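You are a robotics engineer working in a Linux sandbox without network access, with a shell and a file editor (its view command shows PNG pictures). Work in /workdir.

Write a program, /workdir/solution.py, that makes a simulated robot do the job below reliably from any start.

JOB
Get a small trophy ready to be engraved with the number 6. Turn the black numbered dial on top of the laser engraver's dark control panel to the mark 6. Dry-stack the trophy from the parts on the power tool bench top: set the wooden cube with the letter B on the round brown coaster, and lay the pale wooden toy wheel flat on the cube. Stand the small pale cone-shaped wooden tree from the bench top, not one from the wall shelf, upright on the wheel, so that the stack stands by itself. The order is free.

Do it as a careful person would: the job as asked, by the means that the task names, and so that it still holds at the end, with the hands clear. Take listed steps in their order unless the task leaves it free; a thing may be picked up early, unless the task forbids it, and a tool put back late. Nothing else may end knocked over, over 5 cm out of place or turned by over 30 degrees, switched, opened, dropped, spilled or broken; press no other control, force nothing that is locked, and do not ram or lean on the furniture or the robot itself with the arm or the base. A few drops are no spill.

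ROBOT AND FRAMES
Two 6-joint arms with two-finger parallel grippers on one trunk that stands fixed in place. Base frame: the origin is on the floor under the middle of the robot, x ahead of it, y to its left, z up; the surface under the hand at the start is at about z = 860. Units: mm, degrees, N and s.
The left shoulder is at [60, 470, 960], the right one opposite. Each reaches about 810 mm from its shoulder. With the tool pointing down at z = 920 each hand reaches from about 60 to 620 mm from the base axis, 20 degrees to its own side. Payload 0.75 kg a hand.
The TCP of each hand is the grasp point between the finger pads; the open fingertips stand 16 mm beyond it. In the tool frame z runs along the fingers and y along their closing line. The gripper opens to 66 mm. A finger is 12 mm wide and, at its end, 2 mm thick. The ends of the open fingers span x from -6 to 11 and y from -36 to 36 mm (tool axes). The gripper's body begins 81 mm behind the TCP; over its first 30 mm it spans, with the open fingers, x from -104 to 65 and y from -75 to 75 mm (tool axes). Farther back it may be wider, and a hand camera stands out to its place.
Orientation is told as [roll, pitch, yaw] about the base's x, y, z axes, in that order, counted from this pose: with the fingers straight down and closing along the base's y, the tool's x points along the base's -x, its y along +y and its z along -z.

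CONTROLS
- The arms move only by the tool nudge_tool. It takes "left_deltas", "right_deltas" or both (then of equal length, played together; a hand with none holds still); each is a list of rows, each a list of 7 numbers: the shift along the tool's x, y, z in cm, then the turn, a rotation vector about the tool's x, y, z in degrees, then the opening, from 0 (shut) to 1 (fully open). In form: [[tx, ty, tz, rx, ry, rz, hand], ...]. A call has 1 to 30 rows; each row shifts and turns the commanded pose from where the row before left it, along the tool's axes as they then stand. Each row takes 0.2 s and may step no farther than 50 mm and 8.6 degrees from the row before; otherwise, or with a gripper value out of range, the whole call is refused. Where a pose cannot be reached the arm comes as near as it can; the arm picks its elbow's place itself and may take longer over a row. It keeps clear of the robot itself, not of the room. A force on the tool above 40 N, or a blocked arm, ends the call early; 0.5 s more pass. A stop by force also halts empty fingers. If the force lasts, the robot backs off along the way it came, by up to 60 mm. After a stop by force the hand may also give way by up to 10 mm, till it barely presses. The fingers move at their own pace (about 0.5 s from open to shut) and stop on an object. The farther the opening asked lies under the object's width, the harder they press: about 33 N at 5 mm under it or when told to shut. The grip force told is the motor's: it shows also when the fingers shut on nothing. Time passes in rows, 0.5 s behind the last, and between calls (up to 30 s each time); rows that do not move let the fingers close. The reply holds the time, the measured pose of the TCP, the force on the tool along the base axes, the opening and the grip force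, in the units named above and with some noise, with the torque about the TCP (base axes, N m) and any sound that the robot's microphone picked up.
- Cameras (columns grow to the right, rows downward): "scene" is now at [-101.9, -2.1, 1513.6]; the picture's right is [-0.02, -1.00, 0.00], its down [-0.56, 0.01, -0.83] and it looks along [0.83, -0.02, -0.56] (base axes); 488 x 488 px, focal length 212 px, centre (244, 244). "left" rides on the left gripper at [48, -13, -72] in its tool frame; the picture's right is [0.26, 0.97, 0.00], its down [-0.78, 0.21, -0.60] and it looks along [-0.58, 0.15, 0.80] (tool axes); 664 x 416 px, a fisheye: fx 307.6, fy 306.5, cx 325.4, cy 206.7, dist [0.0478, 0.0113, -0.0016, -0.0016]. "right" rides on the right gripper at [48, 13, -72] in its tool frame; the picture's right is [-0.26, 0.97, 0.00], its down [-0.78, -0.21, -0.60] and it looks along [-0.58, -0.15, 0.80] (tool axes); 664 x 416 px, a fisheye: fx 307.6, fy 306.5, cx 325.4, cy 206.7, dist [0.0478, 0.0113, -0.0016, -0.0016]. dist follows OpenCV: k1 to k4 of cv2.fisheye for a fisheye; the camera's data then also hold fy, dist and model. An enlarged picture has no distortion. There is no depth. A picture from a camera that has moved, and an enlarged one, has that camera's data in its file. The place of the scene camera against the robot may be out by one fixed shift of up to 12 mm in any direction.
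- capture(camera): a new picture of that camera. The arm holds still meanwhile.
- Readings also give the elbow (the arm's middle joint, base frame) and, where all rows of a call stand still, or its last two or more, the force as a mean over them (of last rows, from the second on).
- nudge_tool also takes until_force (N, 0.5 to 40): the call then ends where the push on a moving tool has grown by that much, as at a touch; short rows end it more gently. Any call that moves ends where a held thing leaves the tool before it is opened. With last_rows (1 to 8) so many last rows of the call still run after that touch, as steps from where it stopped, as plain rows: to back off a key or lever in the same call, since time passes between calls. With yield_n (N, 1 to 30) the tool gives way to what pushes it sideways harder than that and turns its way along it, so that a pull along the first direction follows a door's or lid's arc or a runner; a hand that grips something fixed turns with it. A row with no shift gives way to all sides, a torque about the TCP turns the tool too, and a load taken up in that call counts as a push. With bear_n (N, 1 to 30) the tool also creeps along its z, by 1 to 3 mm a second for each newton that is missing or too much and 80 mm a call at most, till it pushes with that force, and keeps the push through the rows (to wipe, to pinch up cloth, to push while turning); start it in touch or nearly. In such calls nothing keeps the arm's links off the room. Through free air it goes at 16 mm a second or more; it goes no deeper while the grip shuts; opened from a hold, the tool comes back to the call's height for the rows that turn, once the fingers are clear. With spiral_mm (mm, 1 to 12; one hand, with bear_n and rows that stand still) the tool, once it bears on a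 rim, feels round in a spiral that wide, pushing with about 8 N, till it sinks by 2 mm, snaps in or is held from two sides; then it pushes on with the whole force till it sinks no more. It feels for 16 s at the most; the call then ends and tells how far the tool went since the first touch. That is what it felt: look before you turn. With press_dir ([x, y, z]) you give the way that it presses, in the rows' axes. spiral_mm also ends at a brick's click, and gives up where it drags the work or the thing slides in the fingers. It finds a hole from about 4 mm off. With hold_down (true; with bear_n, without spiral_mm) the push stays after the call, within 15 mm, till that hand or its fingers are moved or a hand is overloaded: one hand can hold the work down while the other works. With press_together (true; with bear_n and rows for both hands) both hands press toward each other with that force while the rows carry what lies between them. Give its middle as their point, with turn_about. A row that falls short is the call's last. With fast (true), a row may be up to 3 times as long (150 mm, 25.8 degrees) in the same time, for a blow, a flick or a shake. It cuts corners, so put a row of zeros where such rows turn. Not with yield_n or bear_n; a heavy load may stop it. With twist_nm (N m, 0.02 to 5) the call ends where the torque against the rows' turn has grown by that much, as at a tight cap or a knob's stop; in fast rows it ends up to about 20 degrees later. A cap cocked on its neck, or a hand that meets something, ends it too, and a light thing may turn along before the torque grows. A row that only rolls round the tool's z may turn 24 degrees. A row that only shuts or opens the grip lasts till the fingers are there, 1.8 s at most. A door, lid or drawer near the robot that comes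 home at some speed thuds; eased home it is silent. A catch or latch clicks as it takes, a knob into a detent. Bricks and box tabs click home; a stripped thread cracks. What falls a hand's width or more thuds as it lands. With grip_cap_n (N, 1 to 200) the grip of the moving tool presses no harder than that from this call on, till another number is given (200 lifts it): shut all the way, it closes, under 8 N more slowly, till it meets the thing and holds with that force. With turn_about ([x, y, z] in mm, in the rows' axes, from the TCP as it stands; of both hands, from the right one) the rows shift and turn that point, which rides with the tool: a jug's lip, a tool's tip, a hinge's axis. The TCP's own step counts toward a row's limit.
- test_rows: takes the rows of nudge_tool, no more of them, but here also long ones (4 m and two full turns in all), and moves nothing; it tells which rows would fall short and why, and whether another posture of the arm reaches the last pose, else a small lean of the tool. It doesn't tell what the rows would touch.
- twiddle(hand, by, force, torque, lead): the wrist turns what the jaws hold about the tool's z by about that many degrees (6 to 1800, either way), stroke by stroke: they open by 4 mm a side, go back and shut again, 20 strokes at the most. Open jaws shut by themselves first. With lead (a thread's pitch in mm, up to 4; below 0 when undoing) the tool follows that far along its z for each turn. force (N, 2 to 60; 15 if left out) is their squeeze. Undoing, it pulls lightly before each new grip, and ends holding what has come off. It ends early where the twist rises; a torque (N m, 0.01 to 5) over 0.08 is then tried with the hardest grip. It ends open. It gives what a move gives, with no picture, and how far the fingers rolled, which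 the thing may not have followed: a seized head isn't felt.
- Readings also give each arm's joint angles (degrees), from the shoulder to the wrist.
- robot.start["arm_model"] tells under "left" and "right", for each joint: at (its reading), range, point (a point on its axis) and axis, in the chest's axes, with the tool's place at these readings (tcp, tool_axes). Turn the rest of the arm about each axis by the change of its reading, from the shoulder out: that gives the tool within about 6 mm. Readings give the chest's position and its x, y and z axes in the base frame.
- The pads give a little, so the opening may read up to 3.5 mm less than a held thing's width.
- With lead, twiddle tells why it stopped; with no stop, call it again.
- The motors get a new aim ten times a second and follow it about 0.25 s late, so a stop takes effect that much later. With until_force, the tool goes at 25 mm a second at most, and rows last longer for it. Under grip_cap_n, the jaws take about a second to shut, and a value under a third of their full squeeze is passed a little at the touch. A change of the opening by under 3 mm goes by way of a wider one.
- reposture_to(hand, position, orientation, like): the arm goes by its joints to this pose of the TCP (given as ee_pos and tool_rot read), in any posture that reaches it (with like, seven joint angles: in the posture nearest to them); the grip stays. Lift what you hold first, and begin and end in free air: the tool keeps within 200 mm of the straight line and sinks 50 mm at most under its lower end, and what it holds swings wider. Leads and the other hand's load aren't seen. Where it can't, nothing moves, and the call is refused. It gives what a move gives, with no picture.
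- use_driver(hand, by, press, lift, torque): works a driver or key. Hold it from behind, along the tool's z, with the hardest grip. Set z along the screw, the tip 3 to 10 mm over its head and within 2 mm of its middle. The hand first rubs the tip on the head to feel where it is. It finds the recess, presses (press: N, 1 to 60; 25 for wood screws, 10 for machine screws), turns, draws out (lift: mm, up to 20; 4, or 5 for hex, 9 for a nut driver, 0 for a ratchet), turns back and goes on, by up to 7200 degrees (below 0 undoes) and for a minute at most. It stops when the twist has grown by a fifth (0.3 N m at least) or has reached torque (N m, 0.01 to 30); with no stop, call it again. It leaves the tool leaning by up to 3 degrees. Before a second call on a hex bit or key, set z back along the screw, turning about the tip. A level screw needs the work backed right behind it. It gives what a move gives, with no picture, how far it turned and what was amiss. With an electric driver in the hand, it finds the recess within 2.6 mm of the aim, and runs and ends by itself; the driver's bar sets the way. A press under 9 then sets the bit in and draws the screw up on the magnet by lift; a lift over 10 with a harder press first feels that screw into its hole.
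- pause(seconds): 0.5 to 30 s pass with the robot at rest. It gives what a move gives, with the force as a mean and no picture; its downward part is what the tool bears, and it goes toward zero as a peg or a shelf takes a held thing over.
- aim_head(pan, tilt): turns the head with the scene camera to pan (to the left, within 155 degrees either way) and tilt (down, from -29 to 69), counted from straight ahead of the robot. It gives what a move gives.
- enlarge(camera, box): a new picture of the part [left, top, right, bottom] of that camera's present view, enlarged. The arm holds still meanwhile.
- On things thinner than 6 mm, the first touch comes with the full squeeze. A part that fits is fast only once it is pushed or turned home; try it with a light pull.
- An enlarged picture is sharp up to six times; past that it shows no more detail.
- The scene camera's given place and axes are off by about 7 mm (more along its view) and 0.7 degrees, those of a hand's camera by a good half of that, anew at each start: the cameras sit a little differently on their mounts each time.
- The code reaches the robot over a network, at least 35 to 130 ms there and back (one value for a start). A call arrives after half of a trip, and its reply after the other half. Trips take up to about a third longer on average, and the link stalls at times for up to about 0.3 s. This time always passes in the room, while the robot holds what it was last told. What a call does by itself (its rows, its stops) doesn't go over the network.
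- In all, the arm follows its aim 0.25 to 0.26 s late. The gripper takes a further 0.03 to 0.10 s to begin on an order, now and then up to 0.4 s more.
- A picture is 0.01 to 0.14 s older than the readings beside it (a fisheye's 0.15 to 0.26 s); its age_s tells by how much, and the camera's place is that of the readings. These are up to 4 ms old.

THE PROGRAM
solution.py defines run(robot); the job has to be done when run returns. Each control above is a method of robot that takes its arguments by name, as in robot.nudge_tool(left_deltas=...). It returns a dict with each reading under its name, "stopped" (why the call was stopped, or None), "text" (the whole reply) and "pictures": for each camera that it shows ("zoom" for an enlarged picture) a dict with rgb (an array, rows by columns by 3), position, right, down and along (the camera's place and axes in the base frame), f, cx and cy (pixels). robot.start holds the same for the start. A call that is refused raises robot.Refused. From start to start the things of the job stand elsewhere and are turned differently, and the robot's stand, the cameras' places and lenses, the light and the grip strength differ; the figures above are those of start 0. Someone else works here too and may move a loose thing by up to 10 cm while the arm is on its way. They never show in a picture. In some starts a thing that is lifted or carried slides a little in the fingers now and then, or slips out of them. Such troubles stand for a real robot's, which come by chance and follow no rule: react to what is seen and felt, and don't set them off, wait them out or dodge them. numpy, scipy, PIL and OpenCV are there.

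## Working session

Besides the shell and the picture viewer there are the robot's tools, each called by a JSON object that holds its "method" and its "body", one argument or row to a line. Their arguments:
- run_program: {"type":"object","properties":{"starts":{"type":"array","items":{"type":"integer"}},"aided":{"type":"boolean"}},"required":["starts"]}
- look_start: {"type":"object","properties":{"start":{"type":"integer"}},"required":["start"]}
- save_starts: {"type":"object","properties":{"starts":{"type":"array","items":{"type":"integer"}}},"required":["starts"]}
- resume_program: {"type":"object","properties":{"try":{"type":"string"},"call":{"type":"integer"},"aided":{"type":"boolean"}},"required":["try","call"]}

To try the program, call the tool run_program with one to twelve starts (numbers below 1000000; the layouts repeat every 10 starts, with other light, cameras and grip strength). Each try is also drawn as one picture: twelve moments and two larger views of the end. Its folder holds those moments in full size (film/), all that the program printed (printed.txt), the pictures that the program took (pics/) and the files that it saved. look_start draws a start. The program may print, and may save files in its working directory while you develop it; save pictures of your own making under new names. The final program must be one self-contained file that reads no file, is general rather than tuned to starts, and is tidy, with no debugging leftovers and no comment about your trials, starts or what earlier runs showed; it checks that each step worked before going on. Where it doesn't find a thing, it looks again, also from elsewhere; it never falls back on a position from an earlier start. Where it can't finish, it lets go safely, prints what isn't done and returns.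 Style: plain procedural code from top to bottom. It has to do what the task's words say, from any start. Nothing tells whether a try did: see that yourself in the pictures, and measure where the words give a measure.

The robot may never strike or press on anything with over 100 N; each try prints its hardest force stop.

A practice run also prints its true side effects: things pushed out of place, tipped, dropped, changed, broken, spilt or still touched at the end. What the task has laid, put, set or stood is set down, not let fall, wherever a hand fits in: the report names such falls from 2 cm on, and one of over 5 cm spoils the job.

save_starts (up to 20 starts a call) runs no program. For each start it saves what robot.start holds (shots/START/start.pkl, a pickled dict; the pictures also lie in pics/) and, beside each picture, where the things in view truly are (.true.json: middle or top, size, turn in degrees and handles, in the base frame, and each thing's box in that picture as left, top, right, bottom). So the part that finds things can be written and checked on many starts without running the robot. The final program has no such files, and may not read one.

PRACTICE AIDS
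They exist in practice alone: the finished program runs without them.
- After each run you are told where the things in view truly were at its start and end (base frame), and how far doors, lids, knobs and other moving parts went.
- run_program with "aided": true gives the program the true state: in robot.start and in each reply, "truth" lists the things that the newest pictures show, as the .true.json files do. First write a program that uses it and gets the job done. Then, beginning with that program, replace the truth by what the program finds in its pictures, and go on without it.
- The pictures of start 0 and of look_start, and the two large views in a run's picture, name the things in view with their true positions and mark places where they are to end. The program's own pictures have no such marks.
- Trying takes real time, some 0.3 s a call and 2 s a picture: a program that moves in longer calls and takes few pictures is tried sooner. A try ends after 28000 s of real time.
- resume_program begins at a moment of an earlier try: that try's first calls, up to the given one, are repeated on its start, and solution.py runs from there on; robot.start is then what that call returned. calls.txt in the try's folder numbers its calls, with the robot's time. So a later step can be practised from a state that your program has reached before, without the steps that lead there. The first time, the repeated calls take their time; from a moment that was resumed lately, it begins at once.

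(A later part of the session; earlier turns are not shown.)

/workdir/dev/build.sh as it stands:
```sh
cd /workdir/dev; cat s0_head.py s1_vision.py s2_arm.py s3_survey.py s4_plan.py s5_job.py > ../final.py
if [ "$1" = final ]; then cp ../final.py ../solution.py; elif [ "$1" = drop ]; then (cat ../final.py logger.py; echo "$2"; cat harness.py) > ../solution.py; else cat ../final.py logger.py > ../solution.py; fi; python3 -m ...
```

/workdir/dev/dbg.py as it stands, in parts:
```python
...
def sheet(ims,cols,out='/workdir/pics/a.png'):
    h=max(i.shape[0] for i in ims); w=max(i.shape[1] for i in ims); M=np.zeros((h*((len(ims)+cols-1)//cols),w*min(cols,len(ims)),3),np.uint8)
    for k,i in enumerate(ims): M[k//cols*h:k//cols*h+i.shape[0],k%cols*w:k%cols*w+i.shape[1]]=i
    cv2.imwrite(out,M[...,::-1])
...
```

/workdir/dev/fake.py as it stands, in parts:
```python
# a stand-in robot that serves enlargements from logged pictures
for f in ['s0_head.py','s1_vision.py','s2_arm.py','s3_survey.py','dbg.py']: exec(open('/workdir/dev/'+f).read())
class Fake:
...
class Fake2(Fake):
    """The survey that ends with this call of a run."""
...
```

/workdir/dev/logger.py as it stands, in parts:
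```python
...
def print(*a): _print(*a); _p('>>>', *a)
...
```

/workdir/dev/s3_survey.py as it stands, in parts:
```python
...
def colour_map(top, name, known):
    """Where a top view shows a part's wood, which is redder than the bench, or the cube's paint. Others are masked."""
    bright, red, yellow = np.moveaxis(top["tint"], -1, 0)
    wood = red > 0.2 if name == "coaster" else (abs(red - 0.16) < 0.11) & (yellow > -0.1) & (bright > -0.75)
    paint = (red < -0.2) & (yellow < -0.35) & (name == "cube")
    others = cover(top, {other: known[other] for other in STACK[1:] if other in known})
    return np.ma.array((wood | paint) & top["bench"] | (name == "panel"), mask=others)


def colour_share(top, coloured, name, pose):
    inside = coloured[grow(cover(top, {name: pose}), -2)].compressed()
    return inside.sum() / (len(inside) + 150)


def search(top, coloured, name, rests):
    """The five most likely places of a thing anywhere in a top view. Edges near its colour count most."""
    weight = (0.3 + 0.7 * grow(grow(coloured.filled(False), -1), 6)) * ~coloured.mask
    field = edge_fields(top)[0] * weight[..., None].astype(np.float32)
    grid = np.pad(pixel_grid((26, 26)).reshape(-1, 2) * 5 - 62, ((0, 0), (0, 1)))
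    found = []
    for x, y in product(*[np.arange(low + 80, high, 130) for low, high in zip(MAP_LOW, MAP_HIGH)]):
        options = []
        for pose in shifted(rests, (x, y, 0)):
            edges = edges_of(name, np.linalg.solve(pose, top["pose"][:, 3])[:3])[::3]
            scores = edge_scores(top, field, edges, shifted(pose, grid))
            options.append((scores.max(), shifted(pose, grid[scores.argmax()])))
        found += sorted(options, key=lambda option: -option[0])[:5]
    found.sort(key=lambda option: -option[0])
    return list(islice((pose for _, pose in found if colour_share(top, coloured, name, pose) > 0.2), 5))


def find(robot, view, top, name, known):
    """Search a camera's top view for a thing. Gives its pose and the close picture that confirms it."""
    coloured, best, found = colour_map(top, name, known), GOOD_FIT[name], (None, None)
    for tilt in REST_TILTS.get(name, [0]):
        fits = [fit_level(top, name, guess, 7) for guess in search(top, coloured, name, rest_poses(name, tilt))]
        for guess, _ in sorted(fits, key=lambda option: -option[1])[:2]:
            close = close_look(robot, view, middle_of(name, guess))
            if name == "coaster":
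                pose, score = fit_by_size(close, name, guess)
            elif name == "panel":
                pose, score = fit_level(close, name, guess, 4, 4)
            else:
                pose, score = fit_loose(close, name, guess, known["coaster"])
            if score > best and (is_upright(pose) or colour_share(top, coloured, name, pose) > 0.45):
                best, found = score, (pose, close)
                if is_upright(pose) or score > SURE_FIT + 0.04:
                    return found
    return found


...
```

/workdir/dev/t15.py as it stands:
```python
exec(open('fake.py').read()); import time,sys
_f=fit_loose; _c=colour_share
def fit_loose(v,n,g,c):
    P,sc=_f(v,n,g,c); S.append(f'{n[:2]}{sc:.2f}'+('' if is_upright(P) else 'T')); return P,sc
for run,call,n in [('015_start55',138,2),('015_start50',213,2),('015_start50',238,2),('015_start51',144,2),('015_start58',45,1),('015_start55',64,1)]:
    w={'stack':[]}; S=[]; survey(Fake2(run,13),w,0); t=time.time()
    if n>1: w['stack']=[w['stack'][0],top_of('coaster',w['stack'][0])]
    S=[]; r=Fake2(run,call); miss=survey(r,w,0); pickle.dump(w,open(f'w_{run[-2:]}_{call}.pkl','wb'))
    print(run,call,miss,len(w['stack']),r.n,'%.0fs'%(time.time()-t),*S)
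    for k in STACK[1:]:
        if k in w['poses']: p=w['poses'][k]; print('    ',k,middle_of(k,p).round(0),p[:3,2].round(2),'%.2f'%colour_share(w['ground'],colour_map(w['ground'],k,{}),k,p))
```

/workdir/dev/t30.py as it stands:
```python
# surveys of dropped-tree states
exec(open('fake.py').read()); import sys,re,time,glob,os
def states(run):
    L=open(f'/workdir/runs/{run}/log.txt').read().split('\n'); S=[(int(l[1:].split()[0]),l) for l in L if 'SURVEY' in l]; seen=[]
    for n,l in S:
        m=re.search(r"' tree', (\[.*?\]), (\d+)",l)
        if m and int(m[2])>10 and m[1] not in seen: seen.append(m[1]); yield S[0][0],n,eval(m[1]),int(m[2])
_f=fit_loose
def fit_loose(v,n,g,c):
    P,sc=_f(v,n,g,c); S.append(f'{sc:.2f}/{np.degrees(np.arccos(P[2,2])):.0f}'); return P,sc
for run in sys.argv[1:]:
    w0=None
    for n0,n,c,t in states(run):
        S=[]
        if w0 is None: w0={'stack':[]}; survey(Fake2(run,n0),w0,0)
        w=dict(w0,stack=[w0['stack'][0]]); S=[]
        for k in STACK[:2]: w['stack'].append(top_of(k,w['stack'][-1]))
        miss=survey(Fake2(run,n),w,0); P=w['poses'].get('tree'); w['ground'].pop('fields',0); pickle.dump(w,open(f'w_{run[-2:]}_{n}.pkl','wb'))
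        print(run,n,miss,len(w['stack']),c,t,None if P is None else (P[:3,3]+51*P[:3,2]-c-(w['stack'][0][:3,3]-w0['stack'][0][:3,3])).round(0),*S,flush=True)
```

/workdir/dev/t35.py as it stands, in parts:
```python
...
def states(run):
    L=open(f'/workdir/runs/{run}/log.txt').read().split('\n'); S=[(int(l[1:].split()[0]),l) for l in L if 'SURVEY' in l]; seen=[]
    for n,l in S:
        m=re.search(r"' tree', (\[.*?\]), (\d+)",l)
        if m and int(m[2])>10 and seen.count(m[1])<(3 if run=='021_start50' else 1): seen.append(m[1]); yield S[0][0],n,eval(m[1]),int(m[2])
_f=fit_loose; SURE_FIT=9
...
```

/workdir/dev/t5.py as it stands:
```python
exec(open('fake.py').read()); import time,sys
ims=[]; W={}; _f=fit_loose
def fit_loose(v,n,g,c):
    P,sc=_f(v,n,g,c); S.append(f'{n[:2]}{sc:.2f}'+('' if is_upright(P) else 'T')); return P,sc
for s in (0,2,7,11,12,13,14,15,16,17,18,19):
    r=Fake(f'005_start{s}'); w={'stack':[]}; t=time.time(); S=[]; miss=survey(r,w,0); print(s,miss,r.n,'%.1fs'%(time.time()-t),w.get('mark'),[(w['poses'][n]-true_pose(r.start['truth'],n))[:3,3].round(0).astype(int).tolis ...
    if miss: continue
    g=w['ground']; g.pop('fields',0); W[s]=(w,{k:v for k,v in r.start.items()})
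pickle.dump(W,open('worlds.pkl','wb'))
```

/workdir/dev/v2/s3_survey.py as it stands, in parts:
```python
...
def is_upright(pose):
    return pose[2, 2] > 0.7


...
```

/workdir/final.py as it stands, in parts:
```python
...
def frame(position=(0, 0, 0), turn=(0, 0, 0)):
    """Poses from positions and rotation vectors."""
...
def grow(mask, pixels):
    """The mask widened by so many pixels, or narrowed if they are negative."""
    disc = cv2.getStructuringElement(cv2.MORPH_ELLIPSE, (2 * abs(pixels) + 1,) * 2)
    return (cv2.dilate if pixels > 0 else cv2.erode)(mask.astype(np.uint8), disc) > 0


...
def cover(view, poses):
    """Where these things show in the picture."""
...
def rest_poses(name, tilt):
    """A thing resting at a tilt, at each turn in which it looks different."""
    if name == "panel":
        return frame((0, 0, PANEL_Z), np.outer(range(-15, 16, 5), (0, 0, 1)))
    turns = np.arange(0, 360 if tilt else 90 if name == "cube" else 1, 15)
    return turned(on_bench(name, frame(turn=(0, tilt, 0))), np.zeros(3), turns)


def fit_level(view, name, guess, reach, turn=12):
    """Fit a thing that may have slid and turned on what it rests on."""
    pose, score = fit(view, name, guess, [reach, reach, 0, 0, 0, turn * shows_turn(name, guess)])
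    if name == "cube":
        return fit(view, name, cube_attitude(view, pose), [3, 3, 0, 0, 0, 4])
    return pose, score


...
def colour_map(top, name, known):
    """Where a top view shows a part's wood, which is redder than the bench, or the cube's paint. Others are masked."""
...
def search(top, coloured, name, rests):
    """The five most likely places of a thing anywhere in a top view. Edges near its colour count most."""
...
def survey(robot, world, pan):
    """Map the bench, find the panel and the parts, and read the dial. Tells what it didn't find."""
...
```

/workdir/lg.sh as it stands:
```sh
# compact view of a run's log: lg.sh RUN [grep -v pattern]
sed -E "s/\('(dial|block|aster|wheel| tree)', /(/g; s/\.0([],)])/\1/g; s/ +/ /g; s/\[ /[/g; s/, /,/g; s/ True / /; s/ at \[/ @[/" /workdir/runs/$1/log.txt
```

```bash
cd /workdir/dev; cp s3_survey.py /tmp/s3_old.py; python3 - <<'EOF'
s=open('s3_survey.py').read()
s=s.replace('''top["bench"] | (name == "panel"), mask=others)''','''top["bench"] & (name != "panel"), mask=others)''')
s=s.replace('''def colour_share(top, coloured, name, pose):
    inside = coloured[grow(cover(top, {name: pose}), -2)].compressed()
    return inside.sum() / (len(inside) + 150)
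''','''def colour_share(top, coloured, name, pose):
    """How much of a part's outline its colour fills, less how much of the rim round it. The panel has no colour."""
    outline = cover(top, {name: pose})
    inside, rim = [coloured[mask].compressed() for mask in (grow(outline, -2), grow(outline, 6) & ~grow(outline, 1))]
    return 1.0 if name == "panel" else inside.sum() / (len(inside) + 150) - rim.sum() / (len(rim) + 150)
''')
s=s.replace('''            if score > best and (is_upright(pose) or colour_share(top, coloured, name, pose) > 0.45):
''','''            if not is_upright(pose):
                # A fallen part may show only faint edges, so its colour has a say.
                score += np.interp(colour_share(top, coloured, name, pose), [0.25, 0.55, 0.85], [-0.5, 0, 0.15])
            if score > best:
''')
s=s.replace("colour_share(top, coloured, name, pose) > 0.2), 5))","colour_share(top, coloured, name, pose) > 0.15), 5))")
open('s3_survey.py','w').write(s)
s=open('t30.py').read().replace("and m[1] not in seen:","and seen.count(m[1])<(3 if run=='021_start50' else 1):"); open('t30.py','w').write(s)
EOF
(python3 t30.py 021_start50 021_start53 021_start57 021_start54 > /tmp/a1.txt 2>&1 & (python3 t15.py;python3 t5.py) > /tmp/a2.txt 2>&1 ; wait); cut -c1-140 /tmp/a1.txt; grep -v "     tree" /tmp/a2.txt | sed -E 's/\[\[.*\]\]//' | cut -c1-120
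```

```text
021_start50 130 [] 3 [378.0, -327.0, 876.0] 104 [-5. -8.  0.] 0.13/0 0.13/0 0.29/104 0.29/104 0.10/85 0.10/85 0.23/20 0.21/20
021_start50 153 [] 3 [378.0, -327.0, 876.0] 104 [-3. -9.  0.] 0.12/0 0.11/0 0.24/104 0.24/104 0.22/62 0.23/60 0.21/20 0.24/24
021_start50 176 [] 3 [378.0, -327.0, 876.0] 104 [-5. -7.  0.] 0.12/0 0.31/104 0.31/104 0.12/85 0.13/85 0.29/30 0.30/30
021_start50 212 [] 3 [363.0, -317.0, 876.0] 104 [-5. -8.  0.] 0.13/0 0.05/0 0.30/104 0.30/104 0.14/85 0.13/85 0.18/20 0.25/29
/workdir/dev/t30.py:10: RuntimeWarning: invalid value encountered in arccos
  P,sc=_f(v,n,g,c); S.append(f'{sc:.2f}/{np.degrees(np.arccos(P[2,2])):.0f}'); return P,sc
021_start53 153 [] 3 [345.0, -300.0, 876.0] 104 [-0. -8.  0.] 0.09/0 0.17/17 0.45/104
021_start53 190 [] 3 [413.0, -293.0, 876.0] 104 [  0. -10.   0.] 0.11/0 0.37/104 0.37/104 0.28/85 0.28/85 0.18/20 0.18/20
021_start57 111 [] 3 [390.0, -87.0, 876.0] 104 [-25.   9.   0.] 0.04/0 0.45/104
021_start57 149 [] 3 [352.0, -6.0, 876.0] 104 [-25.   9.   0.] 0.07/0 0.13/0 0.46/104
021_start54 110 [] 3 [569.0, -20.0, 876.0] 104 [0. 3. 0.] 0.03/0 0.18/21 0.34/104 0.34/104 0.26/85 0.26/85 0.23/29 0.24/29
021_start54 153 [] 3 [437.0, 113.0, 876.0] 104 [0. 2. 0.] 0.26/16 0.05/0 0.42/104
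021_start54 189 [] 3 [530.0, 140.0, 876.0] 104 [-1.  3.  0.] 0.13/0 0.03/0 0.44/104
021_start54 228 [] 3 [383.0, 126.0, 876.0] 104 [-1.  1.  0.] 0.13/0 0.11/0 0.38/104
015_start55 138 [] 2 12 32s tr0.60 wh0.17 wh0.45T wh0.45T wh0.52T
     cube [582. -40. 894.] [0. 0. 1.] 0.50
     wheel [553. -22. 898.] [-0.87  0.49  0.  ] 0.57
015_start50 213 ['wheel'] 2 12 41s tr0.62 wh0.21T wh0.28T wh0.24T wh0.24T
     cube [447. -90. 894.] [0. 0. 1.] 0.70
015_start50 238 ['wheel'] 2 13 55s tr0.61 wh0.20T wh0.20T wh0.25T wh0.24T wh0.09T
     cube [447. -90. 894.] [0. 0. 1.] 0.70
015_start51 144 ['wheel'] 2 16 52s tr0.58 wh0.20T wh0.22T wh0.11T wh0.11T wh0.19T wh0.22T wh0.15T wh0.14T
     cube [459.   2. 894.] [0. 0. 1.] 0.52
015_start58 45 [] 1 9 19s tr0.59 cu0.59T wh0.56
     cube [518. 126. 880.] [ 0.96 -0.29  0.  ] 0.95
     wheel [342.   8. 867.] [0. 0. 1.] 0.93
015_start55 64 [] 1 9 14s tr0.59 cu0.55T wh0.57
     cube [509.  13. 880.] [-0.94  0.35 -0.  ] 0.67
     wheel [393. -40. 867.] [0. 0. 1.] 0.92
0 [] 9 15.1s 2.9891122185935575  tr0.60 cu0.62 wh0.55
2 [] 9 16.5s 3.0031863893071815  tr0.57 cu0.56 wh0.57
7 [] 9 16.4s 3.0085007985432943  tr0.61 cu0.60 wh0.55
11 [] 9 13.7s 2.9770150738457835  tr0.58 cu0.64 wh0.55
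12 [] 9 14.6s 3.0149106385807194  tr0.61 cu0.51 wh0.55
13 [] 9 14.1s 2.9838640299936134  tr0.64 cu0.71 wh0.57
14 [] 9 17.7s 2.9951838063697016  tr0.60 cu0.54 wh0.54
15 [] 9 17.8s 3.0021089201172195  tr0.60 cu0.65 wh0.58
16 [] 9 14.1s 2.987730157499512  tr0.60 cu0.67 wh0.56
17 [] 9 14.9s 3.0144566857566435  tr0.58 cu0.66 wh0.56
18 [] 9 16.9s 2.991452542350938  tr0.63 cu0.63 wh0.57
19 [] 9 16.5s 2.970233204246809  tr0.64 cu0.64 wh0.57
```

```bash
cd /workdir/dev; sh build.sh drop "DROPS = {'cube': 2, 'wheel': 0, 'tree': 0}; FAR = (5, 130); TUMBLE = 0.3; SEED = 2; ROUNDS = 13"
```

```text
(no output)
```

{"method": "run_program", "body": {
  "starts": [52,36,41,49,43,54],
  "aided": true
}}

```text
start 52: the program ran to its end; ended at 95 s after 29 calls; force stops 0; side effects: none; picture: runs/022_start52/film.png
truly, at the start (base frame, mm): laser engraver numeral dial middle [660.0, 230.0, 1064.0], turned to 90.0 degrees (shut 0.0, open 270.0); letter block middle [546.0, 132.0, 880.0], turned -118.0 degrees; coaster middle [627.0, -125.0, 867.0], turned -100.0 degrees; toy wheel middle [450.0, 0.0, 867.0], turned 90.0 degrees; turned tree middle [480.0, -120.0, 911.0], turned 90.0 degrees; laser engraver start button middle [550.0, 250.0, 1054.0], slid to -0.0 (shut 0.0, open 4.0); laser engraver mode dial middle [486.0, 230.0, 960.0], turned to -0.0 degrees (shut 0.0, open 90.0); laser engraver lid middle [646.0, 500.0, 1041.0], turned to -0.0 degrees (shut 0.0, open 92.0); battery pack middle [568.0, -480.0, 897.0], turned -139.0 degrees; battery pack release button middle [485.0, -295.0, 882.0], turned to -0.0 degrees (shut 0.0, open 12.0); laser engraver stop button middle [550.0, 210.0, 1054.0], slid to -0.0 (shut 0.0, open 4.0); battery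 pack middle [540.0, -300.0, 886.0], turned -95.0 degrees
truly, at the end (base frame, mm): laser engraver numeral dial middle [660.0, 230.0, 1064.0], turned to 90.0 degrees (shut 0.0, open 270.0); letter block middle [546.0, 132.0, 880.0], turned -118.0 degrees; coaster middle [627.0, -125.0, 867.0], turned -100.0 degrees; toy wheel middle [450.0, 0.0, 867.0], turned 90.0 degrees; turned tree middle [480.0, -120.0, 911.0], turned 90.0 degrees; laser engraver start button middle [550.0, 250.0, 1054.0], slid to -0.0 (shut 0.0, open 4.0); laser engraver mode dial middle [486.0, 230.0, 960.0], turned to -0.0 degrees (shut 0.0, open 90.0); laser engraver lid middle [646.0, 500.0, 1041.0], turned to -0.0 degrees (shut 0.0, open 92.0); battery pack middle [568.0, -480.0, 897.0], turned -139.0 degrees; battery pack release button middle [485.0, -295.0, 882.0], turned to -0.0 degrees (shut 0.0, open 12.0); laser engraver stop button middle [550.0, 210.0, 1054.0], slid to -0.0 (shut 0.0, open 4.0); battery pack middle [540.0, -300.0, 886.0], turned -95.0 degrees
truly, parts that move: laser engraver numeral dial turns from 0 (shut) to 270 (open) degrees: 90 at the start, 90 to 90 on the way, 90 at the end; laser engraver start button slides from 0 (shut) to 4 (open) mm: -0 at the start, -0 to -0 on the way, -0 at the end; laser engraver mode dial turns from 0 (shut) to 90 (open) degrees: -0 at the start, -0 to -0 on the way, -0 at the end; laser engraver lid turns from 0 (shut) to 92 (open) degrees: -0 at the start, -0 to -0 on the way, -0 at the end; battery pack release button turns from 0 (shut) to 12 (open) degrees: -0 at the start, -0 to -0 on the way, -0 at the end; laser engraver stop button slides from 0 (shut) to 4 (open) mm: -0 at the start, -0 to -0 on the way, -0 at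 the end; power tool bench second upper drawer slides from 0 (shut) to 336 (open) mm: 0 at the start, 0 to 0 on the way, 0 at the end; cordless drill trigger slides from 0 (shut) to 8 (open) mm: -0 at the start, -0 to -0 on the way, -0 at the end
No grip takes the cube to the stack.
Not done: stack the cube, stack the wheel, stack the tree.
calls 29 real 247

start 36: the program ran to its end; ended at 356 s after 161 calls; force stops 0; side effects: none; picture: runs/022_start36/film.png
truly, at the start (base frame, mm): laser engraver numeral dial middle [610.0, 180.0, 1064.0], turned to 90.0 degrees (shut 0.0, open 270.0); letter block middle [336.0, 74.0, 880.0], turned -90.0 degrees; coaster middle [524.0, 6.0, 867.0], turned 80.0 degrees; toy wheel middle [400.0, -50.0, 867.0], turned 90.0 degrees; turned tree middle [430.0, -170.0, 911.0], turned 90.0 degrees; laser engraver lid middle [596.0, 450.0, 1041.0], turned to -0.0 degrees (shut 0.0, open 92.0); battery pack release button middle [435.0, -345.0, 882.0], turned to -0.0 degrees (shut 0.0, open 12.0); battery pack middle [518.0, -530.0, 897.0], turned -139.0 degrees; laser engraver start button middle [500.0, 200.0, 1054.0], slid to -0.0 (shut 0.0, open 4.0); battery pack middle [490.0, -350.0, 886.0], turned -95.0 degrees; laser engraver mode dial middle [436.0, 180.0, 960.0], turned to -0.0 degrees (shut 0.0, open 90.0); cordless drill trigger middle [638.0, -563.0, 897.0], slid to -0.0 (shut 0.0, open 8.0); cordless drill middle [630.0, -560.0, 897.0], turned -83.0 degrees
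truly, at the end (base frame, mm): laser engraver numeral dial middle [610.0, 180.0, 1064.0], turned to 90.0 degrees (shut 0.0, open 270.0); letter block middle [525.0, 6.0, 894.0], turned 89.0 degrees; coaster middle [524.0, 6.0, 867.0], turned 80.0 degrees; toy wheel middle [525.0, 7.0, 921.0], turned 146.0 degrees; turned tree middle [524.0, 8.0, 979.0], turned 106.0 degrees; laser engraver lid middle [596.0, 450.0, 1041.0], turned to -0.0 degrees (shut 0.0, open 92.0); battery pack release button middle [435.0, -345.0, 882.0], turned to -0.0 degrees (shut 0.0, open 12.0); battery pack middle [518.0, -530.0, 897.0], turned -139.0 degrees; battery pack middle [490.0, -350.0, 886.0], turned -95.0 degrees; laser engraver mode dial middle [436.0, 180.0, 960.0], turned to -0.0 degrees (shut 0.0, open 90.0); cordless drill trigger middle [638.0, -563.0, 897.0], slid to -0.0 (shut 0.0, open 8.0); cordless drill middle [630.0, -560.0, 897.0], turned -83.0 degrees
truly, parts that move: laser engraver numeral dial turns from 0 (shut) to 270 (open) degrees: 90 at the start, 90 to 90 on the way, 90 at the end; laser engraver lid turns from 0 (shut) to 92 (open) degrees: -0 at the start, -0 to -0 on the way, -0 at the end; battery pack release button turns from 0 (shut) to 12 (open) degrees: -0 at the start, -0 to -0 on the way, -0 at the end; laser engraver start button slides from 0 (shut) to 4 (open) mm: -0 at the start, -0 to -0 on the way, -0 at the end; laser engraver mode dial turns from 0 (shut) to 90 (open) degrees: -0 at the start, -0 to -0 on the way, -0 at the end; cordless drill trigger slides from 0 (shut) to 8 (open) mm: -0 at the start, -0 to -0 on the way, -0 at the end; laser engraver stop button slides from 0 (shut) to 4 (open) mm: -0 at the start, -0 to -0 on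 the way, -0 at the end; power tool bench second upper drawer slides from 0 (shut) to 336 (open) mm: 0 at the start, 0 to 0 on the way, 0 at the end
The dial is set and the trophy stands.
calls 161 real 749

start 41: the program ran to its end; ended at 224 s after 100 calls; force stops 0; side effects: none; picture: runs/022_start41/film.png
truly, at the start (base frame, mm): laser engraver numeral dial middle [560.0, 180.0, 1064.0], turned to 90.0 degrees (shut 0.0, open 270.0); letter block middle [309.0, 55.0, 880.0], turned -25.0 degrees; coaster middle [458.0, -7.0, 867.0], turned -18.0 degrees; toy wheel middle [350.0, -50.0, 867.0], turned 90.0 degrees; turned tree middle [380.0, -170.0, 911.0], turned 90.0 degrees; laser engraver lid middle [546.0, 450.0, 1041.0], turned to -0.0 degrees (shut 0.0, open 92.0); battery pack release button middle [385.0, -345.0, 882.0], turned to -0.0 degrees (shut 0.0, open 12.0); battery pack middle [468.0, -530.0, 897.0], turned -139.0 degrees; laser engraver start button middle [450.0, 200.0, 1054.0], slid to -0.0 (shut 0.0, open 4.0); battery pack middle [440.0, -350.0, 886.0], turned -95.0 degrees; laser engraver stop button middle [450.0, 160.0, 1054.0], slid to -0.0 (shut 0.0, open 4.0); laser engraver mode dial middle [386.0, 180.0, 960.0], turned to -0.0 degrees (shut 0.0, open 90.0); cordless drill trigger middle [588.0, -563.0, 897.0], slid to -0.0 (shut 0.0, open 8.0); cordless drill middle [580.0, -560.0, 897.0], turned -83.0 degrees
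truly, at the end (base frame, mm): laser engraver numeral dial middle [560.0, 180.0, 1064.0], turned to 90.0 degrees (shut 0.0, open 270.0); letter block middle [451.0, -1.0, 894.0], turned -38.0 degrees; coaster middle [458.0, -7.0, 867.0], turned -18.0 degrees; toy wheel middle [451.0, 0.0, 921.0], turned 84.0 degrees; turned tree middle [449.0, 0.0, 979.0], turned 97.0 degrees; laser engraver lid middle [546.0, 450.0, 1041.0], turned to -0.0 degrees (shut 0.0, open 92.0); battery pack release button middle [385.0, -345.0, 882.0], turned to -0.0 degrees (shut 0.0, open 12.0); battery pack middle [468.0, -530.0, 897.0], turned -139.0 degrees; laser engraver start button middle [450.0, 200.0, 1054.0], slid to -0.0 (shut 0.0, open 4.0); battery pack middle [440.0, -350.0, 886.0], turned -95.0 degrees; laser engraver stop button middle [450.0, 160.0, 1054.0], slid to -0.0 (shut 0.0, open 4.0); laser engraver mode dial middle [386.0, 180.0, 960.0], turned to -0.0 degrees (shut 0.0, open 90.0); cordless drill trigger middle [588.0, -563.0, 897.0], slid to -0.0 (shut 0.0, open 8.0); cordless drill middle [580.0, -560.0, 897.0], turned -83.0 degrees
truly, parts that move: laser engraver numeral dial turns from 0 (shut) to 270 (open) degrees: 90 at the start, 90 to 90 on the way, 90 at the end; laser engraver lid turns from 0 (shut) to 92 (open) degrees: -0 at the start, -0 to -0 on the way, -0 at the end; battery pack release button turns from 0 (shut) to 12 (open) degrees: -0 at the start, -0 to -0 on the way, -0 at the end; laser engraver start button slides from 0 (shut) to 4 (open) mm: -0 at the start, -0 to -0 on the way, -0 at the end; laser engraver stop button slides from 0 (shut) to 4 (open) mm: -0 at the start, -0 to -0 on the way, -0 at the end; laser engraver mode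 dial turns from 0 (shut) to 90 (open) degrees: -0 at the start, -0 to -0 on the way, -0 at the end; cordless drill trigger slides from 0 (shut) to 8 (open) mm: -0 at the start, -0 to -0 on the way, -0 at the end; power tool bench second upper drawer slides from 0 (shut) to 336 (open) mm: 0 at the start, 0 to 0 on the way, 0 at the end
The dial is set and the trophy stands.
calls 100 real 505

start 49: the program ran to its end; ended at 666 s after 287 calls; force stops 0; side effects: none; picture: runs/022_start49/film.png
truly, at the start (base frame, mm): laser engraver numeral dial middle [560.0, 230.0, 1064.0], turned to 90.0 degrees (shut 0.0, open 270.0); letter block middle [316.0, 92.0, 880.0], turned 83.0 degrees; coaster middle [493.0, 28.0, 867.0], turned -73.0 degrees; toy wheel middle [350.0, 0.0, 867.0], turned 90.0 degrees; turned tree middle [380.0, -120.0, 911.0], turned 90.0 degrees; laser engraver lid middle [546.0, 500.0, 1041.0], turned to -0.0 degrees (shut 0.0, open 92.0); laser engraver start button middle [450.0, 250.0, 1054.0], slid to -0.0 (shut 0.0, open 4.0); battery pack middle [468.0, -480.0, 897.0], turned -139.0 degrees; laser engraver mode dial middle [386.0, 230.0, 960.0], turned to -0.0 degrees (shut 0.0, open 90.0); battery pack release button middle [385.0, -295.0, 882.0], turned to -0.0 degrees (shut 0.0, open 12.0); battery pack middle [440.0, -300.0, 886.0], turned -95.0 degrees; cordless drill trigger middle [588.0, -513.0, 897.0], slid to -0.0 (shut 0.0, open 8.0); cordless drill middle [580.0, -510.0, 897.0], turned -83.0 degrees
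truly, at the end (base frame, mm): laser engraver numeral dial middle [560.0, 230.0, 1064.0], turned to 90.0 degrees (shut 0.0, open 270.0); letter block middle [494.0, 27.0, 894.0], turned -108.0 degrees; coaster middle [493.0, 28.0, 867.0], turned -73.0 degrees; toy wheel middle [494.0, 27.0, 921.0], turned 129.0 degrees; turned tree middle [494.0, 26.0, 979.0], turned 104.0 degrees; laser engraver lid middle [546.0, 500.0, 1041.0], turned to -0.0 degrees (shut 0.0, open 92.0); laser engraver start button middle [450.0, 250.0, 1054.0], slid to -0.0 (shut 0.0, open 4.0); battery pack middle [468.0, -480.0, 897.0], turned -139.0 degrees; laser engraver mode dial middle [386.0, 230.0, 960.0], turned to -0.0 degrees (shut 0.0, open 90.0); battery pack release button middle [385.0, -295.0, 882.0], turned to -0.0 degrees (shut 0.0, open 12.0); battery pack middle [440.0, -300.0, 886.0], turned -95.0 degrees; cordless drill trigger middle [588.0, -513.0, 897.0], slid to -0.0 (shut 0.0, open 8.0); cordless drill middle [580.0, -510.0, 897.0], turned -83.0 degrees
truly, parts that move: laser engraver numeral dial turns from 0 (shut) to 270 (open) degrees: 90 at the start, 90 to 90 on the way, 90 at the end; laser engraver lid turns from 0 (shut) to 92 (open) degrees: -0 at the start, -0 to -0 on the way, -0 at the end; laser engraver start button slides from 0 (shut) to 4 (open) mm: -0 at the start, -0 to -0 on the way, -0 at the end; laser engraver mode dial turns from 0 (shut) to 90 (open) degrees: -0 at the start, -0 to -0 on the way, -0 at the end; battery pack release button turns from 0 (shut) to 12 (open) degrees: -0 at the start, -0 to -0 on the way, -0 at the end; cordless drill trigger slides from 0 (shut) to 8 (open) mm: -0 at the start, -0 to -0 on the way, -0 at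 the end; laser engraver stop button slides from 0 (shut) to 4 (open) mm: -0 at the start, -0 to -0 on the way, -0 at the end; power tool bench second upper drawer slides from 0 (shut) to 336 (open) mm: 0 at the start, 0 to 0 on the way, 0 at the end
The cube is not where it was seen.
The dial is set and the trophy stands.
calls 287 real 1481

start 43: the program ran to its end; ended at 470 s after 196 calls; force stops 0; side effects: none; picture: runs/022_start43/film.png
truly, at the start (base frame, mm): laser engraver numeral dial middle [560.0, 130.0, 1064.0], turned to 90.0 degrees (shut 0.0, open 270.0); letter block middle [351.0, 130.0, 880.0], turned 132.0 degrees; coaster middle [526.0, -150.0, 867.0], turned 45.0 degrees; toy wheel middle [350.0, -100.0, 867.0], turned 90.0 degrees; turned tree middle [380.0, -220.0, 911.0], turned 90.0 degrees; laser engraver lid middle [546.0, 400.0, 1041.0], turned to -0.0 degrees (shut 0.0, open 92.0); battery pack release button middle [385.0, -395.0, 882.0], turned to -0.0 degrees (shut 0.0, open 12.0); battery pack middle [440.0, -400.0, 886.0], turned -95.0 degrees; battery pack middle [468.0, -580.0, 897.0], turned -139.0 degrees; laser engraver start button middle [450.0, 150.0, 1054.0], slid to -0.0 (shut 0.0, open 4.0); laser engraver mode dial middle [386.0, 130.0, 960.0], turned to -0.0 degrees (shut 0.0, open 90.0); laser engraver stop button middle [450.0, 110.0, 1054.0], slid to -0.0 (shut 0.0, open 4.0); cordless drill middle [580.0, -610.0, 897.0], turned -83.0 degrees; cordless drill trigger middle [588.0, -613.0, 897.0], slid to -0.0 (shut 0.0, open 8.0)
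truly, at the end (base frame, mm): laser engraver numeral dial middle [560.0, 130.0, 1064.0], turned to 90.0 degrees (shut 0.0, open 270.0); letter block middle [526.0, -152.0, 894.0], turned -129.0 degrees; coaster middle [527.0, -151.0, 867.0], turned 45.0 degrees; toy wheel middle [525.0, -154.0, 921.0], turned 89.0 degrees; turned tree middle [523.0, -155.0, 979.0], turned -61.0 degrees; laser engraver lid middle [546.0, 400.0, 1041.0], turned to -0.0 degrees (shut 0.0, open 92.0); battery pack release button middle [385.0, -395.0, 882.0], turned to -0.0 degrees (shut 0.0, open 12.0); battery pack middle [440.0, -400.0, 886.0], turned -95.0 degrees; battery pack middle [468.0, -580.0, 897.0], turned -139.0 degrees; laser engraver start button middle [450.0, 150.0, 1054.0], slid to -0.0 (shut 0.0, open 4.0); laser engraver mode dial middle [386.0, 130.0, 960.0], turned to -0.0 degrees (shut 0.0, open 90.0); laser engraver stop button middle [450.0, 110.0, 1054.0], slid to -0.0 (shut 0.0, open 4.0); cordless drill middle [580.0, -610.0, 897.0], turned -83.0 degrees; cordless drill trigger middle [588.0, -613.0, 897.0], slid to -0.0 (shut 0.0, open 8.0)
truly, parts that move: laser engraver numeral dial turns from 0 (shut) to 270 (open) degrees: 90 at the start, 90 to 90 on the way, 90 at the end; laser engraver lid turns from 0 (shut) to 92 (open) degrees: -0 at the start, -0 to -0 on the way, -0 at the end; battery pack release button turns from 0 (shut) to 12 (open) degrees: -0 at the start, -0 to -0 on the way, -0 at the end; laser engraver start button slides from 0 (shut) to 4 (open) mm: -0 at the start, -0 to -0 on the way, -0 at the end; laser engraver mode dial turns from 0 (shut) to 90 (open) degrees: -0 at the start, -0 to -0 on the way, -0 at the end; laser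 engraver stop button slides from 0 (shut) to 4 (open) mm: -0 at the start, -0 to -0 on the way, -0 at the end; cordless drill trigger slides from 0 (shut) to 8 (open) mm: -0 at the start, -0 to -0 on the way, -0 at the end; power tool bench second upper drawer slides from 0 (shut) to 336 (open) mm: 0 at the start, 0 to 0 on the way, 0 at the end
The right arm did not get through its move: stopped in row 18 (right hand): the held thing left the tool; the commanded pose is now the measured one
The dial is set and the trophy stands.
calls 196 real 1044

start 54: the program ran to its end; ended at 238 s after 96 calls; force stops 0; side effects: cube tipped; picture: runs/022_start54/film.png
truly, at the start (base frame, mm): laser engraver numeral dial middle [560.0, 330.0, 1064.0], turned to 90.0 degrees (shut 0.0, open 270.0); letter block middle [338.0, 176.0, 880.0], turned 130.0 degrees; coaster middle [630.0, 153.0, 867.0], turned -180.0 degrees; toy wheel middle [350.0, 100.0, 867.0], turned 90.0 degrees; turned tree middle [380.0, -20.0, 911.0], turned 90.0 degrees; laser engraver mode dial middle [386.0, 330.0, 960.0], turned to -0.0 degrees (shut 0.0, open 90.0); laser engraver lid middle [546.0, 600.0, 1041.0], turned to -0.0 degrees (shut 0.0, open 92.0); battery pack release button middle [473.0, -435.0, 897.0], turned to -0.0 degrees (shut 0.0, open 12.0); battery pack middle [468.0, -380.0, 897.0], turned -139.0 degrees; cordless drill trigger middle [588.0, -413.0, 897.0], slid to -0.0 (shut 0.0, open 8.0); battery pack release button middle [385.0, -195.0, 882.0], turned to -0.0 degrees (shut 0.0, open 12.0); battery pack middle [468.0, -730.0, 897.0], turned -167.0 degrees; cordless drill middle [580.0, -410.0, 897.0], turned -83.0 degrees; battery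 pack middle [440.0, -200.0, 886.0], turned -95.0 degrees; cordless drill chuck middle [640.0, -518.0, 897.0], turned to 0.0 degrees (shut 0.0, open 360.0)
truly, at the end (base frame, mm): laser engraver numeral dial middle [560.0, 330.0, 1064.0], turned to 90.0 degrees (shut 0.0, open 270.0); letter block middle [469.0, 98.0, 880.0], turned 81.0 degrees; coaster middle [630.0, 153.0, 867.0], turned -180.0 degrees; toy wheel middle [350.0, 100.0, 867.0], turned 90.0 degrees; turned tree middle [380.0, -20.0, 911.0], turned 90.0 degrees; laser engraver start button middle [450.0, 350.0, 1054.0], slid to -0.0 (shut 0.0, open 4.0); laser engraver stop button middle [450.0, 310.0, 1054.0], slid to -0.0 (shut 0.0, open 4.0); laser engraver mode dial middle [386.0, 330.0, 960.0], turned to -0.0 degrees (shut 0.0, open 90.0); laser engraver lid middle [546.0, 600.0, 1041.0], turned to -0.0 degrees (shut 0.0, open 92.0); battery pack release button middle [473.0, -435.0, 897.0], turned to -0.0 degrees (shut 0.0, open 12.0); battery pack middle [468.0, -380.0, 897.0], turned -139.0 degrees; cordless drill trigger middle [588.0, -413.0, 897.0], slid to -0.0 (shut 0.0, open 8.0); battery pack release button middle [385.0, -195.0, 882.0], turned to -0.0 degrees (shut 0.0, open 12.0); cordless drill middle [580.0, -410.0, 897.0], turned -83.0 degrees; battery pack middle [468.0, -730.0, 897.0], turned -167.0 degrees; battery pack middle [440.0, -200.0, 886.0], turned -95.0 degrees
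truly, parts that move: laser engraver numeral dial turns from 0 (shut) to 270 (open) degrees: 90 at the start, 90 to 90 on the way, 90 at the end; laser engraver mode dial turns from 0 (shut) to 90 (open) degrees: -0 at the start, -0 to -0 on the way, -0 at the end; laser engraver lid turns from 0 (shut) to 92 (open) degrees: -0 at the start, -0 to -0 on the way, -0 at the end; battery pack release button turns from 0 (shut) to 12 (open) degrees: -0 at the start, -0 to -0 on the way, -0 at the end; cordless drill trigger slides from 0 (shut) to 8 (open) mm: -0 at the start, -0 to -0 on the way, -0 at the end; battery pack release button turns from 0 (shut) to 12 (open) degrees: -0 at the start, -0 to -0 on the way, -0 at the end; cordless drill chuck turns from 0 (shut) to 360 (open) degrees: 0 at the start, 0 to 0 on the way, 0 at the end; laser engraver start button slides from 0 (shut) to 4 (open) mm: -0 at the start, -0 to -0 on the way, -0 at the end
The left arm did not get through its move: stopped in row 14 (left hand): the held thing left the tool; the commanded pose is now the measured one
The cube is not where it was seen.
The left arm has no clear way.
The left arm has no clear way.
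The left arm has no clear way.
No grip takes the cube to the stack.
Not done: stack the cube, stack the wheel, stack the tree.
calls 96 real 528
```

```bash
cd /workdir; sh lg.sh 022_start52 | grep -v "fit head" | cut -c1-190; echo; sh lg.sh 019_start72 | grep -E "PLAN|arm \[" | head -12 | cut -c1-190
```

```text
[20 3s] SURVEY ['cube'] 2.978588615870103 1 (90) ([546,132,880],0) ([627,-125,867],0) ([450,0,867],0) ([480,-120,911],0)
[21 60s] go l 16 [427.7 229.6 1146.9] [-28. -0.] miss [0. 1.2 0.2] F29 [33. 31.]
[22 60s] look w 66.0 (90) ([546,132,880],0) ([627,-125,867],0) ([450,0,867],0) ([480,-120,911],0)
[22 60s] fit hand cube 0.36 [0.1 0.1 0. ] [0. 0. -0.1] @[542.7 152. 860. ]
[22 60s] fit hand cube 0.36 [0. 0. 0.] [0. 0. 0.2] @[542.7 152.1 860. ]
[22 60s] fit hand cube 0.36 [-0. 0. 0.] [0. 0. 0.1] @[542.7 152.1 860. ]
[22 60s] fit hand cube 0.36 [0. -0. 0.] [0. 0. -0.] @[542.7 152.1 860. ]
[22 60s] fit hand cube 0.38 [0.9 2.1 0. ] [0.5 -3.9 2.9] @[543.7 154.2 860. ]
[23 70s] go l 16 [300.1 470.3 1158.1] [-0. -0.] miss [0.3 -0.4 -0.1] F14 [-8. 80.]
[23 70s] PLAN cube None False from [542.7 152.1 860. ] [0. 0. 1.]
[24 77s] go l 16 [427.7 229.6 1146.9] [-28. -0.] miss [0.2 0.4 0.8] F29 [34. 30.]
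[25 77s] look w 66.0 (90) ([546,132,880],0) ([627,-125,867],0) ([450,0,867],0) ([480,-120,911],0)
[26 83s] go l 16 [300.1 470.3 1158.1] [-0. -0.] miss [-0.2 -0.9 1.4] F15 [-8. 79.]
[26 83s] PLAN cube None False from [542.7 152.1 860. ] [0. 0. 1.]
[27 89s] go r 13 [460. -300.9 1144.3] [35. -0.] miss [-0.7 0.4 -0.3] F27 [32. 34.]
[28 89s] arm [-5.6 -4.9 2.1 1.2 3. 0.6] res [0.9 -1. 0.1 0.2 0.3 -0. ] [2.6 -6.4 2. -0.1 -0. 0.1 2.2 2.1 0.1]
[28 89s] look L w 66.0 (90) ([546,132,880],0) ([627,-125,867],0) ([450,0,867],0) ([480,-120,911],0)
[29 95s] go r 13 [296.1 -470.3 1160.5] [1. -2.] miss [2. -0.8 -1.1] F5 [-8. 79.]
[29 95s] PLAN cube None False from [542.7 152.1 860. ] [0. 0. 1.]
[29 95s] >>> No grip takes the cube to the stack.
[29 95s] >>> Not done: stack the cube,stack the wheel,stack the tree.

[15 22s] arm [-10.2 0.5 2.4 -2.6 0.7 -2.3] res [0.1 0.2 -0.2 -0.3 0.2 -0.4] [-7.2 11.1 1.4 -0.2 -0.3 -0.1 -2.9 -1.1 1. ]
[17 26s] arm [-9.9 -1. 0.8 -2.2 0.5 -1.8] res [-0. -0.5 -0.7 0.1 -0. 0.1] [-7.3 10.6 1.2 -0.2 -0.2 -0.1 -2.8 -1.1 0.9]
[38 71s] arm [-9.4 -0.4 3.2 -2.1 -0.1 -1.1] res [0.3 0.1 -0.5 0.2 -0.1 0.4] [-7.5 10.1 1.4 -0.2 -0.2 -0. -2.5 -1.1 0.7]
[40 74s] arm [-9.8 -0.4 3.2 -1.9 -0.3 -1. ] res [-0.2 -0. -0.4 0.3 -0.2 0.4] [-8. 9.5 1.4 -0.2 -0.2 0. -2.3 -1.1 0.6]
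[59 97s] PLAN cube right (array([413.,122.,860.]),array([0.,0.,1.])) from [538.9 132.9 860. ] [0. 0. 1.]
[62 120s] arm [-4.2 -4.4 -0.8 1.4 2.8 -1.1] res [0.5 -0.6 -0.2 0.2 0.1 0.2] [-8.6 3.1 -0.7 -1.3 -0.1 0.1 2.6 1.2 0.1]
[64 124s] arm [-0.8 -5.8 -0.2 1.5 2.7 -1. ] res [0.1 -0.4 -0. 0.1 0. 0.2] [-8.4 2.5 -1. -1.3 -0.1 0. 2.9 1.3 -0.1]
[66 127s] arm [-0.7 -5.9 -0.5 1.2 2.9 -1. ] res [0. 0. 0.2 -0. 0.1 0.1] [-8.3 2.4 -1.1 -1.3 -0.1 0. 2.9 1.4 -0.1]
[71 135s] arm [-0.8 -5.8 -0.8 1.4 2.7 -0.6] res [0.1 0. 0.1 0.3 -0.1 0.2] [-7.9 2.3 -1.4 -1.3 -0.2 0. 3. 1.4 -0.3]
[73 141s] arm [3.7 -10.2 -4.1 0.7 2. -2.6] res [0. -0.4 0.1 0.2 -0.2 0.4] [-6.6 0.6 -1.9 -1.1 -0.3 0.1 2.7 1.1 0. ]
[91 162s] PLAN cube right direct from [415.2 121.2 860. ] [0. 0. 1.]
[94 183s] arm [-2.7 -6.5 -5.3 0.4 2.5 -1.7] res [-0. 0.1 -0.2 0.1 -0.2 0.1] [-6.3 0.4 -2.3 -1. -0.3 0.1 2.6 1.1 0.1]
```

```bash
cd /workdir; sh lg.sh 022_start54 | grep -v -E "fit h|arm \[" | sed -E 's/\(90\) //; s/\(\[630,153,867\],0\).*//' | cut -c1-150 | tail -48; cat dev/t25.py
```

```text
[25 51s] >>> The left arm did not get through its move: stopped in row 14 (left hand): the held thing left the tool; the commanded pose is now the mea
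[26 52s] go l 22 False [594.2 161. 927. ] [-20. 26.] miss [-135.2 -17. -14.2] F3 [33. 81.]
[26 52s] DROP cube 39 [461.7 148.9 879.4] [-0. -0.2 1. ]
[28 54s] grip 66 65.6 [459.1 143.9 913. ] F [2.6,-2.1,-1.5]
[30 56s] grip 66.0 65.6 [459.2 143.7 913.3] F [0.8,-2.6,-1.2]
[31 60s] go l 13 [459.2 143.7 1013.3] [-39. 22.] miss [-0.6 -1.3 0.6] F9 [28. 68.]
[32 66s] go l 22 [295.4 472.4 1156.7] [5. -1.] miss [-0.9 0.2 1. ] F10 [-8. 80.]
[43 68s] SURVEY [] 3.0136069582775233 1 ([417,160,880],0) 
[43 68s] PLAN cube left direct from [416.2 161.2 860. ] [0. 0. 1.]
[44 92s] go l 22 [380.2 122.4 984. ] [47. 8.] miss [1.7 -1.1 2.7] F6 [35. 60.]
[45 92s] look L w 65.6 ([417,160,880],0) 
[46 97s] go l 7 [395.1 138.4 947. ] [47. 28.] miss [-0. 0.1 -1.1] F6 [39. 66.]
[47 97s] look L w 65.6 ([417,160,880],0) 
[48 100s] go l 6 [406.8 151. 914.8] [48. 28.] miss [-2.2 -1. 0.4] F6 [40. 70.]
[49 100s] look L w 65.6 ([417,160,880],0) 
[50 104s] go l 5 [414.2 159.2 893.8] [47. 28.] miss [-0.2 0.1 -0.4] F6 [41. 73.]
[52 108s] grip 0 39.0 [414.4 159.9 893.2] F [3.2,-5.8,0]
[53 110s] go l 5 [414.4 159.9 913.2] [47. 28.] miss [0.3 1.4 -1.5] F9 [40. 71.]
[54 110s] look L w 39.0 ([416,162,899],1) 
[55 117s] go l 13 [565.7 157.9 926. ] [0. 29.] miss [0.3 -0.2 -1.4] F21 [46. 58.]
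[55 117s] DROP cube 69 [568.4 157.9 891.2] [0. 0. 1.]
[57 119s] grip 66 66.0 [566.1 157.7 924.5] F [6.8,-6,-0.1]
[59 122s] grip 66.0 66.0 [566. 157.9 924.5] F [5.4,-3.5,-0.9]
[60 125s] go l 13 [566. 157.9 1024.5] [0. 29.] miss [-0.6 1.9 1.3] F8 [44. 43.]
[61 133s] go l 26 [295.3 471. 1156.7] [5. -1.] miss [0.8 0.5 -0.3] F14 [-8. 80.]
[72 134s] SURVEY [] 3.017448879778385 1 ([520,146,880],90) 
[72 134s] PLAN cube left direct from [539.3 145.8 880. ] [-1. 0.1 0. ]
[74 168s] go l 53 [401. 115.9 976.9] [171. -42.] miss [-0.8 -0.2 -0.7] F12 [22. 91.]
[75 168s] look L w 66.0 ([520,146,880],90) 
[76 173s] go l 7 [467.6 156.5 931.5] [171. -42.] miss [-1. -0.9 -0. ] F14 [27. 93.]
[77 173s] look L w 66.0 ([469,98,880],90) 
[77 173s] >>> The cube is not where it was seen.
[78 178s] go l 8 [427. 161.9 976.1] [171. -42.] miss [1.5 1.2 -0.7] F15 [19. 96.]
[78 178s] >>> The left arm has no clear way.
[78 178s] >>> The left arm has no clear way.
[78 178s] >>> The left arm has no clear way.
[89 185s] SURVEY [] 3.0119787476956845 1 ([469,98,880],90) 
[89 185s] PLAN cube None False from [488.6 96.9 880. ] [-1. 0.2 0. ]
[91 220s] go l 47 [461.9 313.8 1143.3] [-32. -1.] miss [-0.8 -0.1 1.4] F27 [31. 34.]
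[92 220s] look w 66.0 ([469,98,880],90) 
[93 225s] go l 14 [295. 471.5 1156.7] [5. -1.] miss [0.6 1.1 -0.7] F14 [-8. 80.]
[93 225s] PLAN cube None False from [488.6 96.9 880. ] [-1. 0.2 0. ]
[94 232s] go r 13 [397.8 -285.8 1149.2] [21. -0.] miss [0.5 -0.2 -1. ] F23 [21. 49.]
[95 232s] look L w 66.0 ([469,98,880],90) 
[96 238s] go r 13 [302.3 -476.4 1158.6] [-2. -3.] miss [0.5 0.8 0.2] F11 [-8. 80.]
[96 238s] PLAN cube None False from [488.6 96.9 880. ] [-1. 0.2 0. ]
[96 238s] >>> No grip takes the cube to the stack.
[96 238s] >>> Not done: stack the cube,stack the wheel,stack the tree.
# which upright cube places near the engraver have a grip?
exec(open('fake.py').read()); exec(open('s4_plan.py').read()); exec(open('s5_job.py').read()); import sys
W=pickle.load(open('worlds.pkl','rb'))
for s in map(int,sys.argv[1:]):
    w0,st=W[s]; arms=new_arms(st); d=w0['poses']['panel'][:3,3]; print(s,d.round(0)); opt,c=grips('cube')
    for dy in (0,-30,-60,-90,-120,-150):
        row=[]
        for dx in (-260,-230,-200,-170,-140,-110,-80):
            cell=''
            for yaw in (0,15,30,45,60,75):
                w=dict(w0,poses={k:v for k,v in w0['poses'].items() if k!='cube'}); P=frame((d[0]+dx,d[1]+dy,860),(0,0,yaw)); pts=place_points(P,skin('cube'))+(0,0,1)
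                if clearance(w,pts[None],np.zeros(len(pts)),None)[0]<8: cell+=' '; continue
                w['poses']['cube']=P; r=(grip_table(w,arms,'cube',P@opt)+c).min(); cell+='X' if r>=BLOCKED else str(int(min(r,9)))
            row.append(cell)
        print('%5d'%dy,'|'.join(row),flush=True)
```

```bash
cd /workdir; sh lg.sh 022_start52 | grep "fit head cube" | cut -c1-110 | awk 'NR%5==0' ; cd dev; python3 - <<'EOF'
exec(open('fake.py').read())
w={'stack':[]}; print(survey(Fake2('022_start52',20),w,0)); top=w['ground']; P=w['poses']
off=P['coaster'][:3,3]-(627,-125,860); cube=frame(np.add((546,132,860),off),(0,0,-118)); col=colour_map(top,'cube',{k:P[k] for k in P if k!='cube'})
print(off,colour_share(top,col,'cube',cube),fit_level(top,'cube',cube,7)[1])
for g in search(top,col,'cube',rest_poses('cube',0)): print(g[:3,3],colour_share(top,col,'cube',g))
a=top['rgb'].copy(); b=a.copy(); b[col.filled(False)]=(255,0,0); b[~top['bench']]//=2
sheet([cv2.resize(x[150:650,100:600],None,fx=1.3,fy=1.3) for x in (a,b)],2)
EOF
```

```text
[12 3s] fit head cube 0.24 [0. 0. 0.] [0. 0. 0.] @[629.5 211. 880. ]
[13 3s] fit head cube 0.25 [0. 0. 0.] [0. 0. 0.] @[645.3 215.5 880. ]
[14 3s] fit head cube 0.25 [-0. 0. 0.] [0.1 0. -0. ] @[633.4 191.3 880. ]
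[15 3s] fit head cube 0.21 [0.1 0. 0. ] [-0.1 0. 0. ] @[652.9 176. 880. ]
[16 3s] fit head cube 0.25 [0. 0. 0.] [-0. 0. -0.] @[630.5 211.3 885.9]
[17 3s] fit head cube 0.24 [0. 0. 0.] [-0. 0. 0.] @[649.6 216.9 885.9]
[18 3s] fit head cube 0.30 [0. 0. 0.] [-0. 0. 0.] @[617.4 186.7 874.1]
[19 3s] fit head cube 0.20 [-0. 0. 0.] [0. -0. -0.] @[411.8 -11.1 874.1]
['cube']
[-7.51 -6.43  0.  ] -0.10160075816317737 0.5065158854433064
[618. 188. 860.] 0.33937640956287063
[613. 188. 860.] 0.3131540921716972
[ 633. -422.  860.] 0.455474701089851
[728. -32. 860.] 0.569359511710422
[668. 203. 860.] 0.3372805252479806
```

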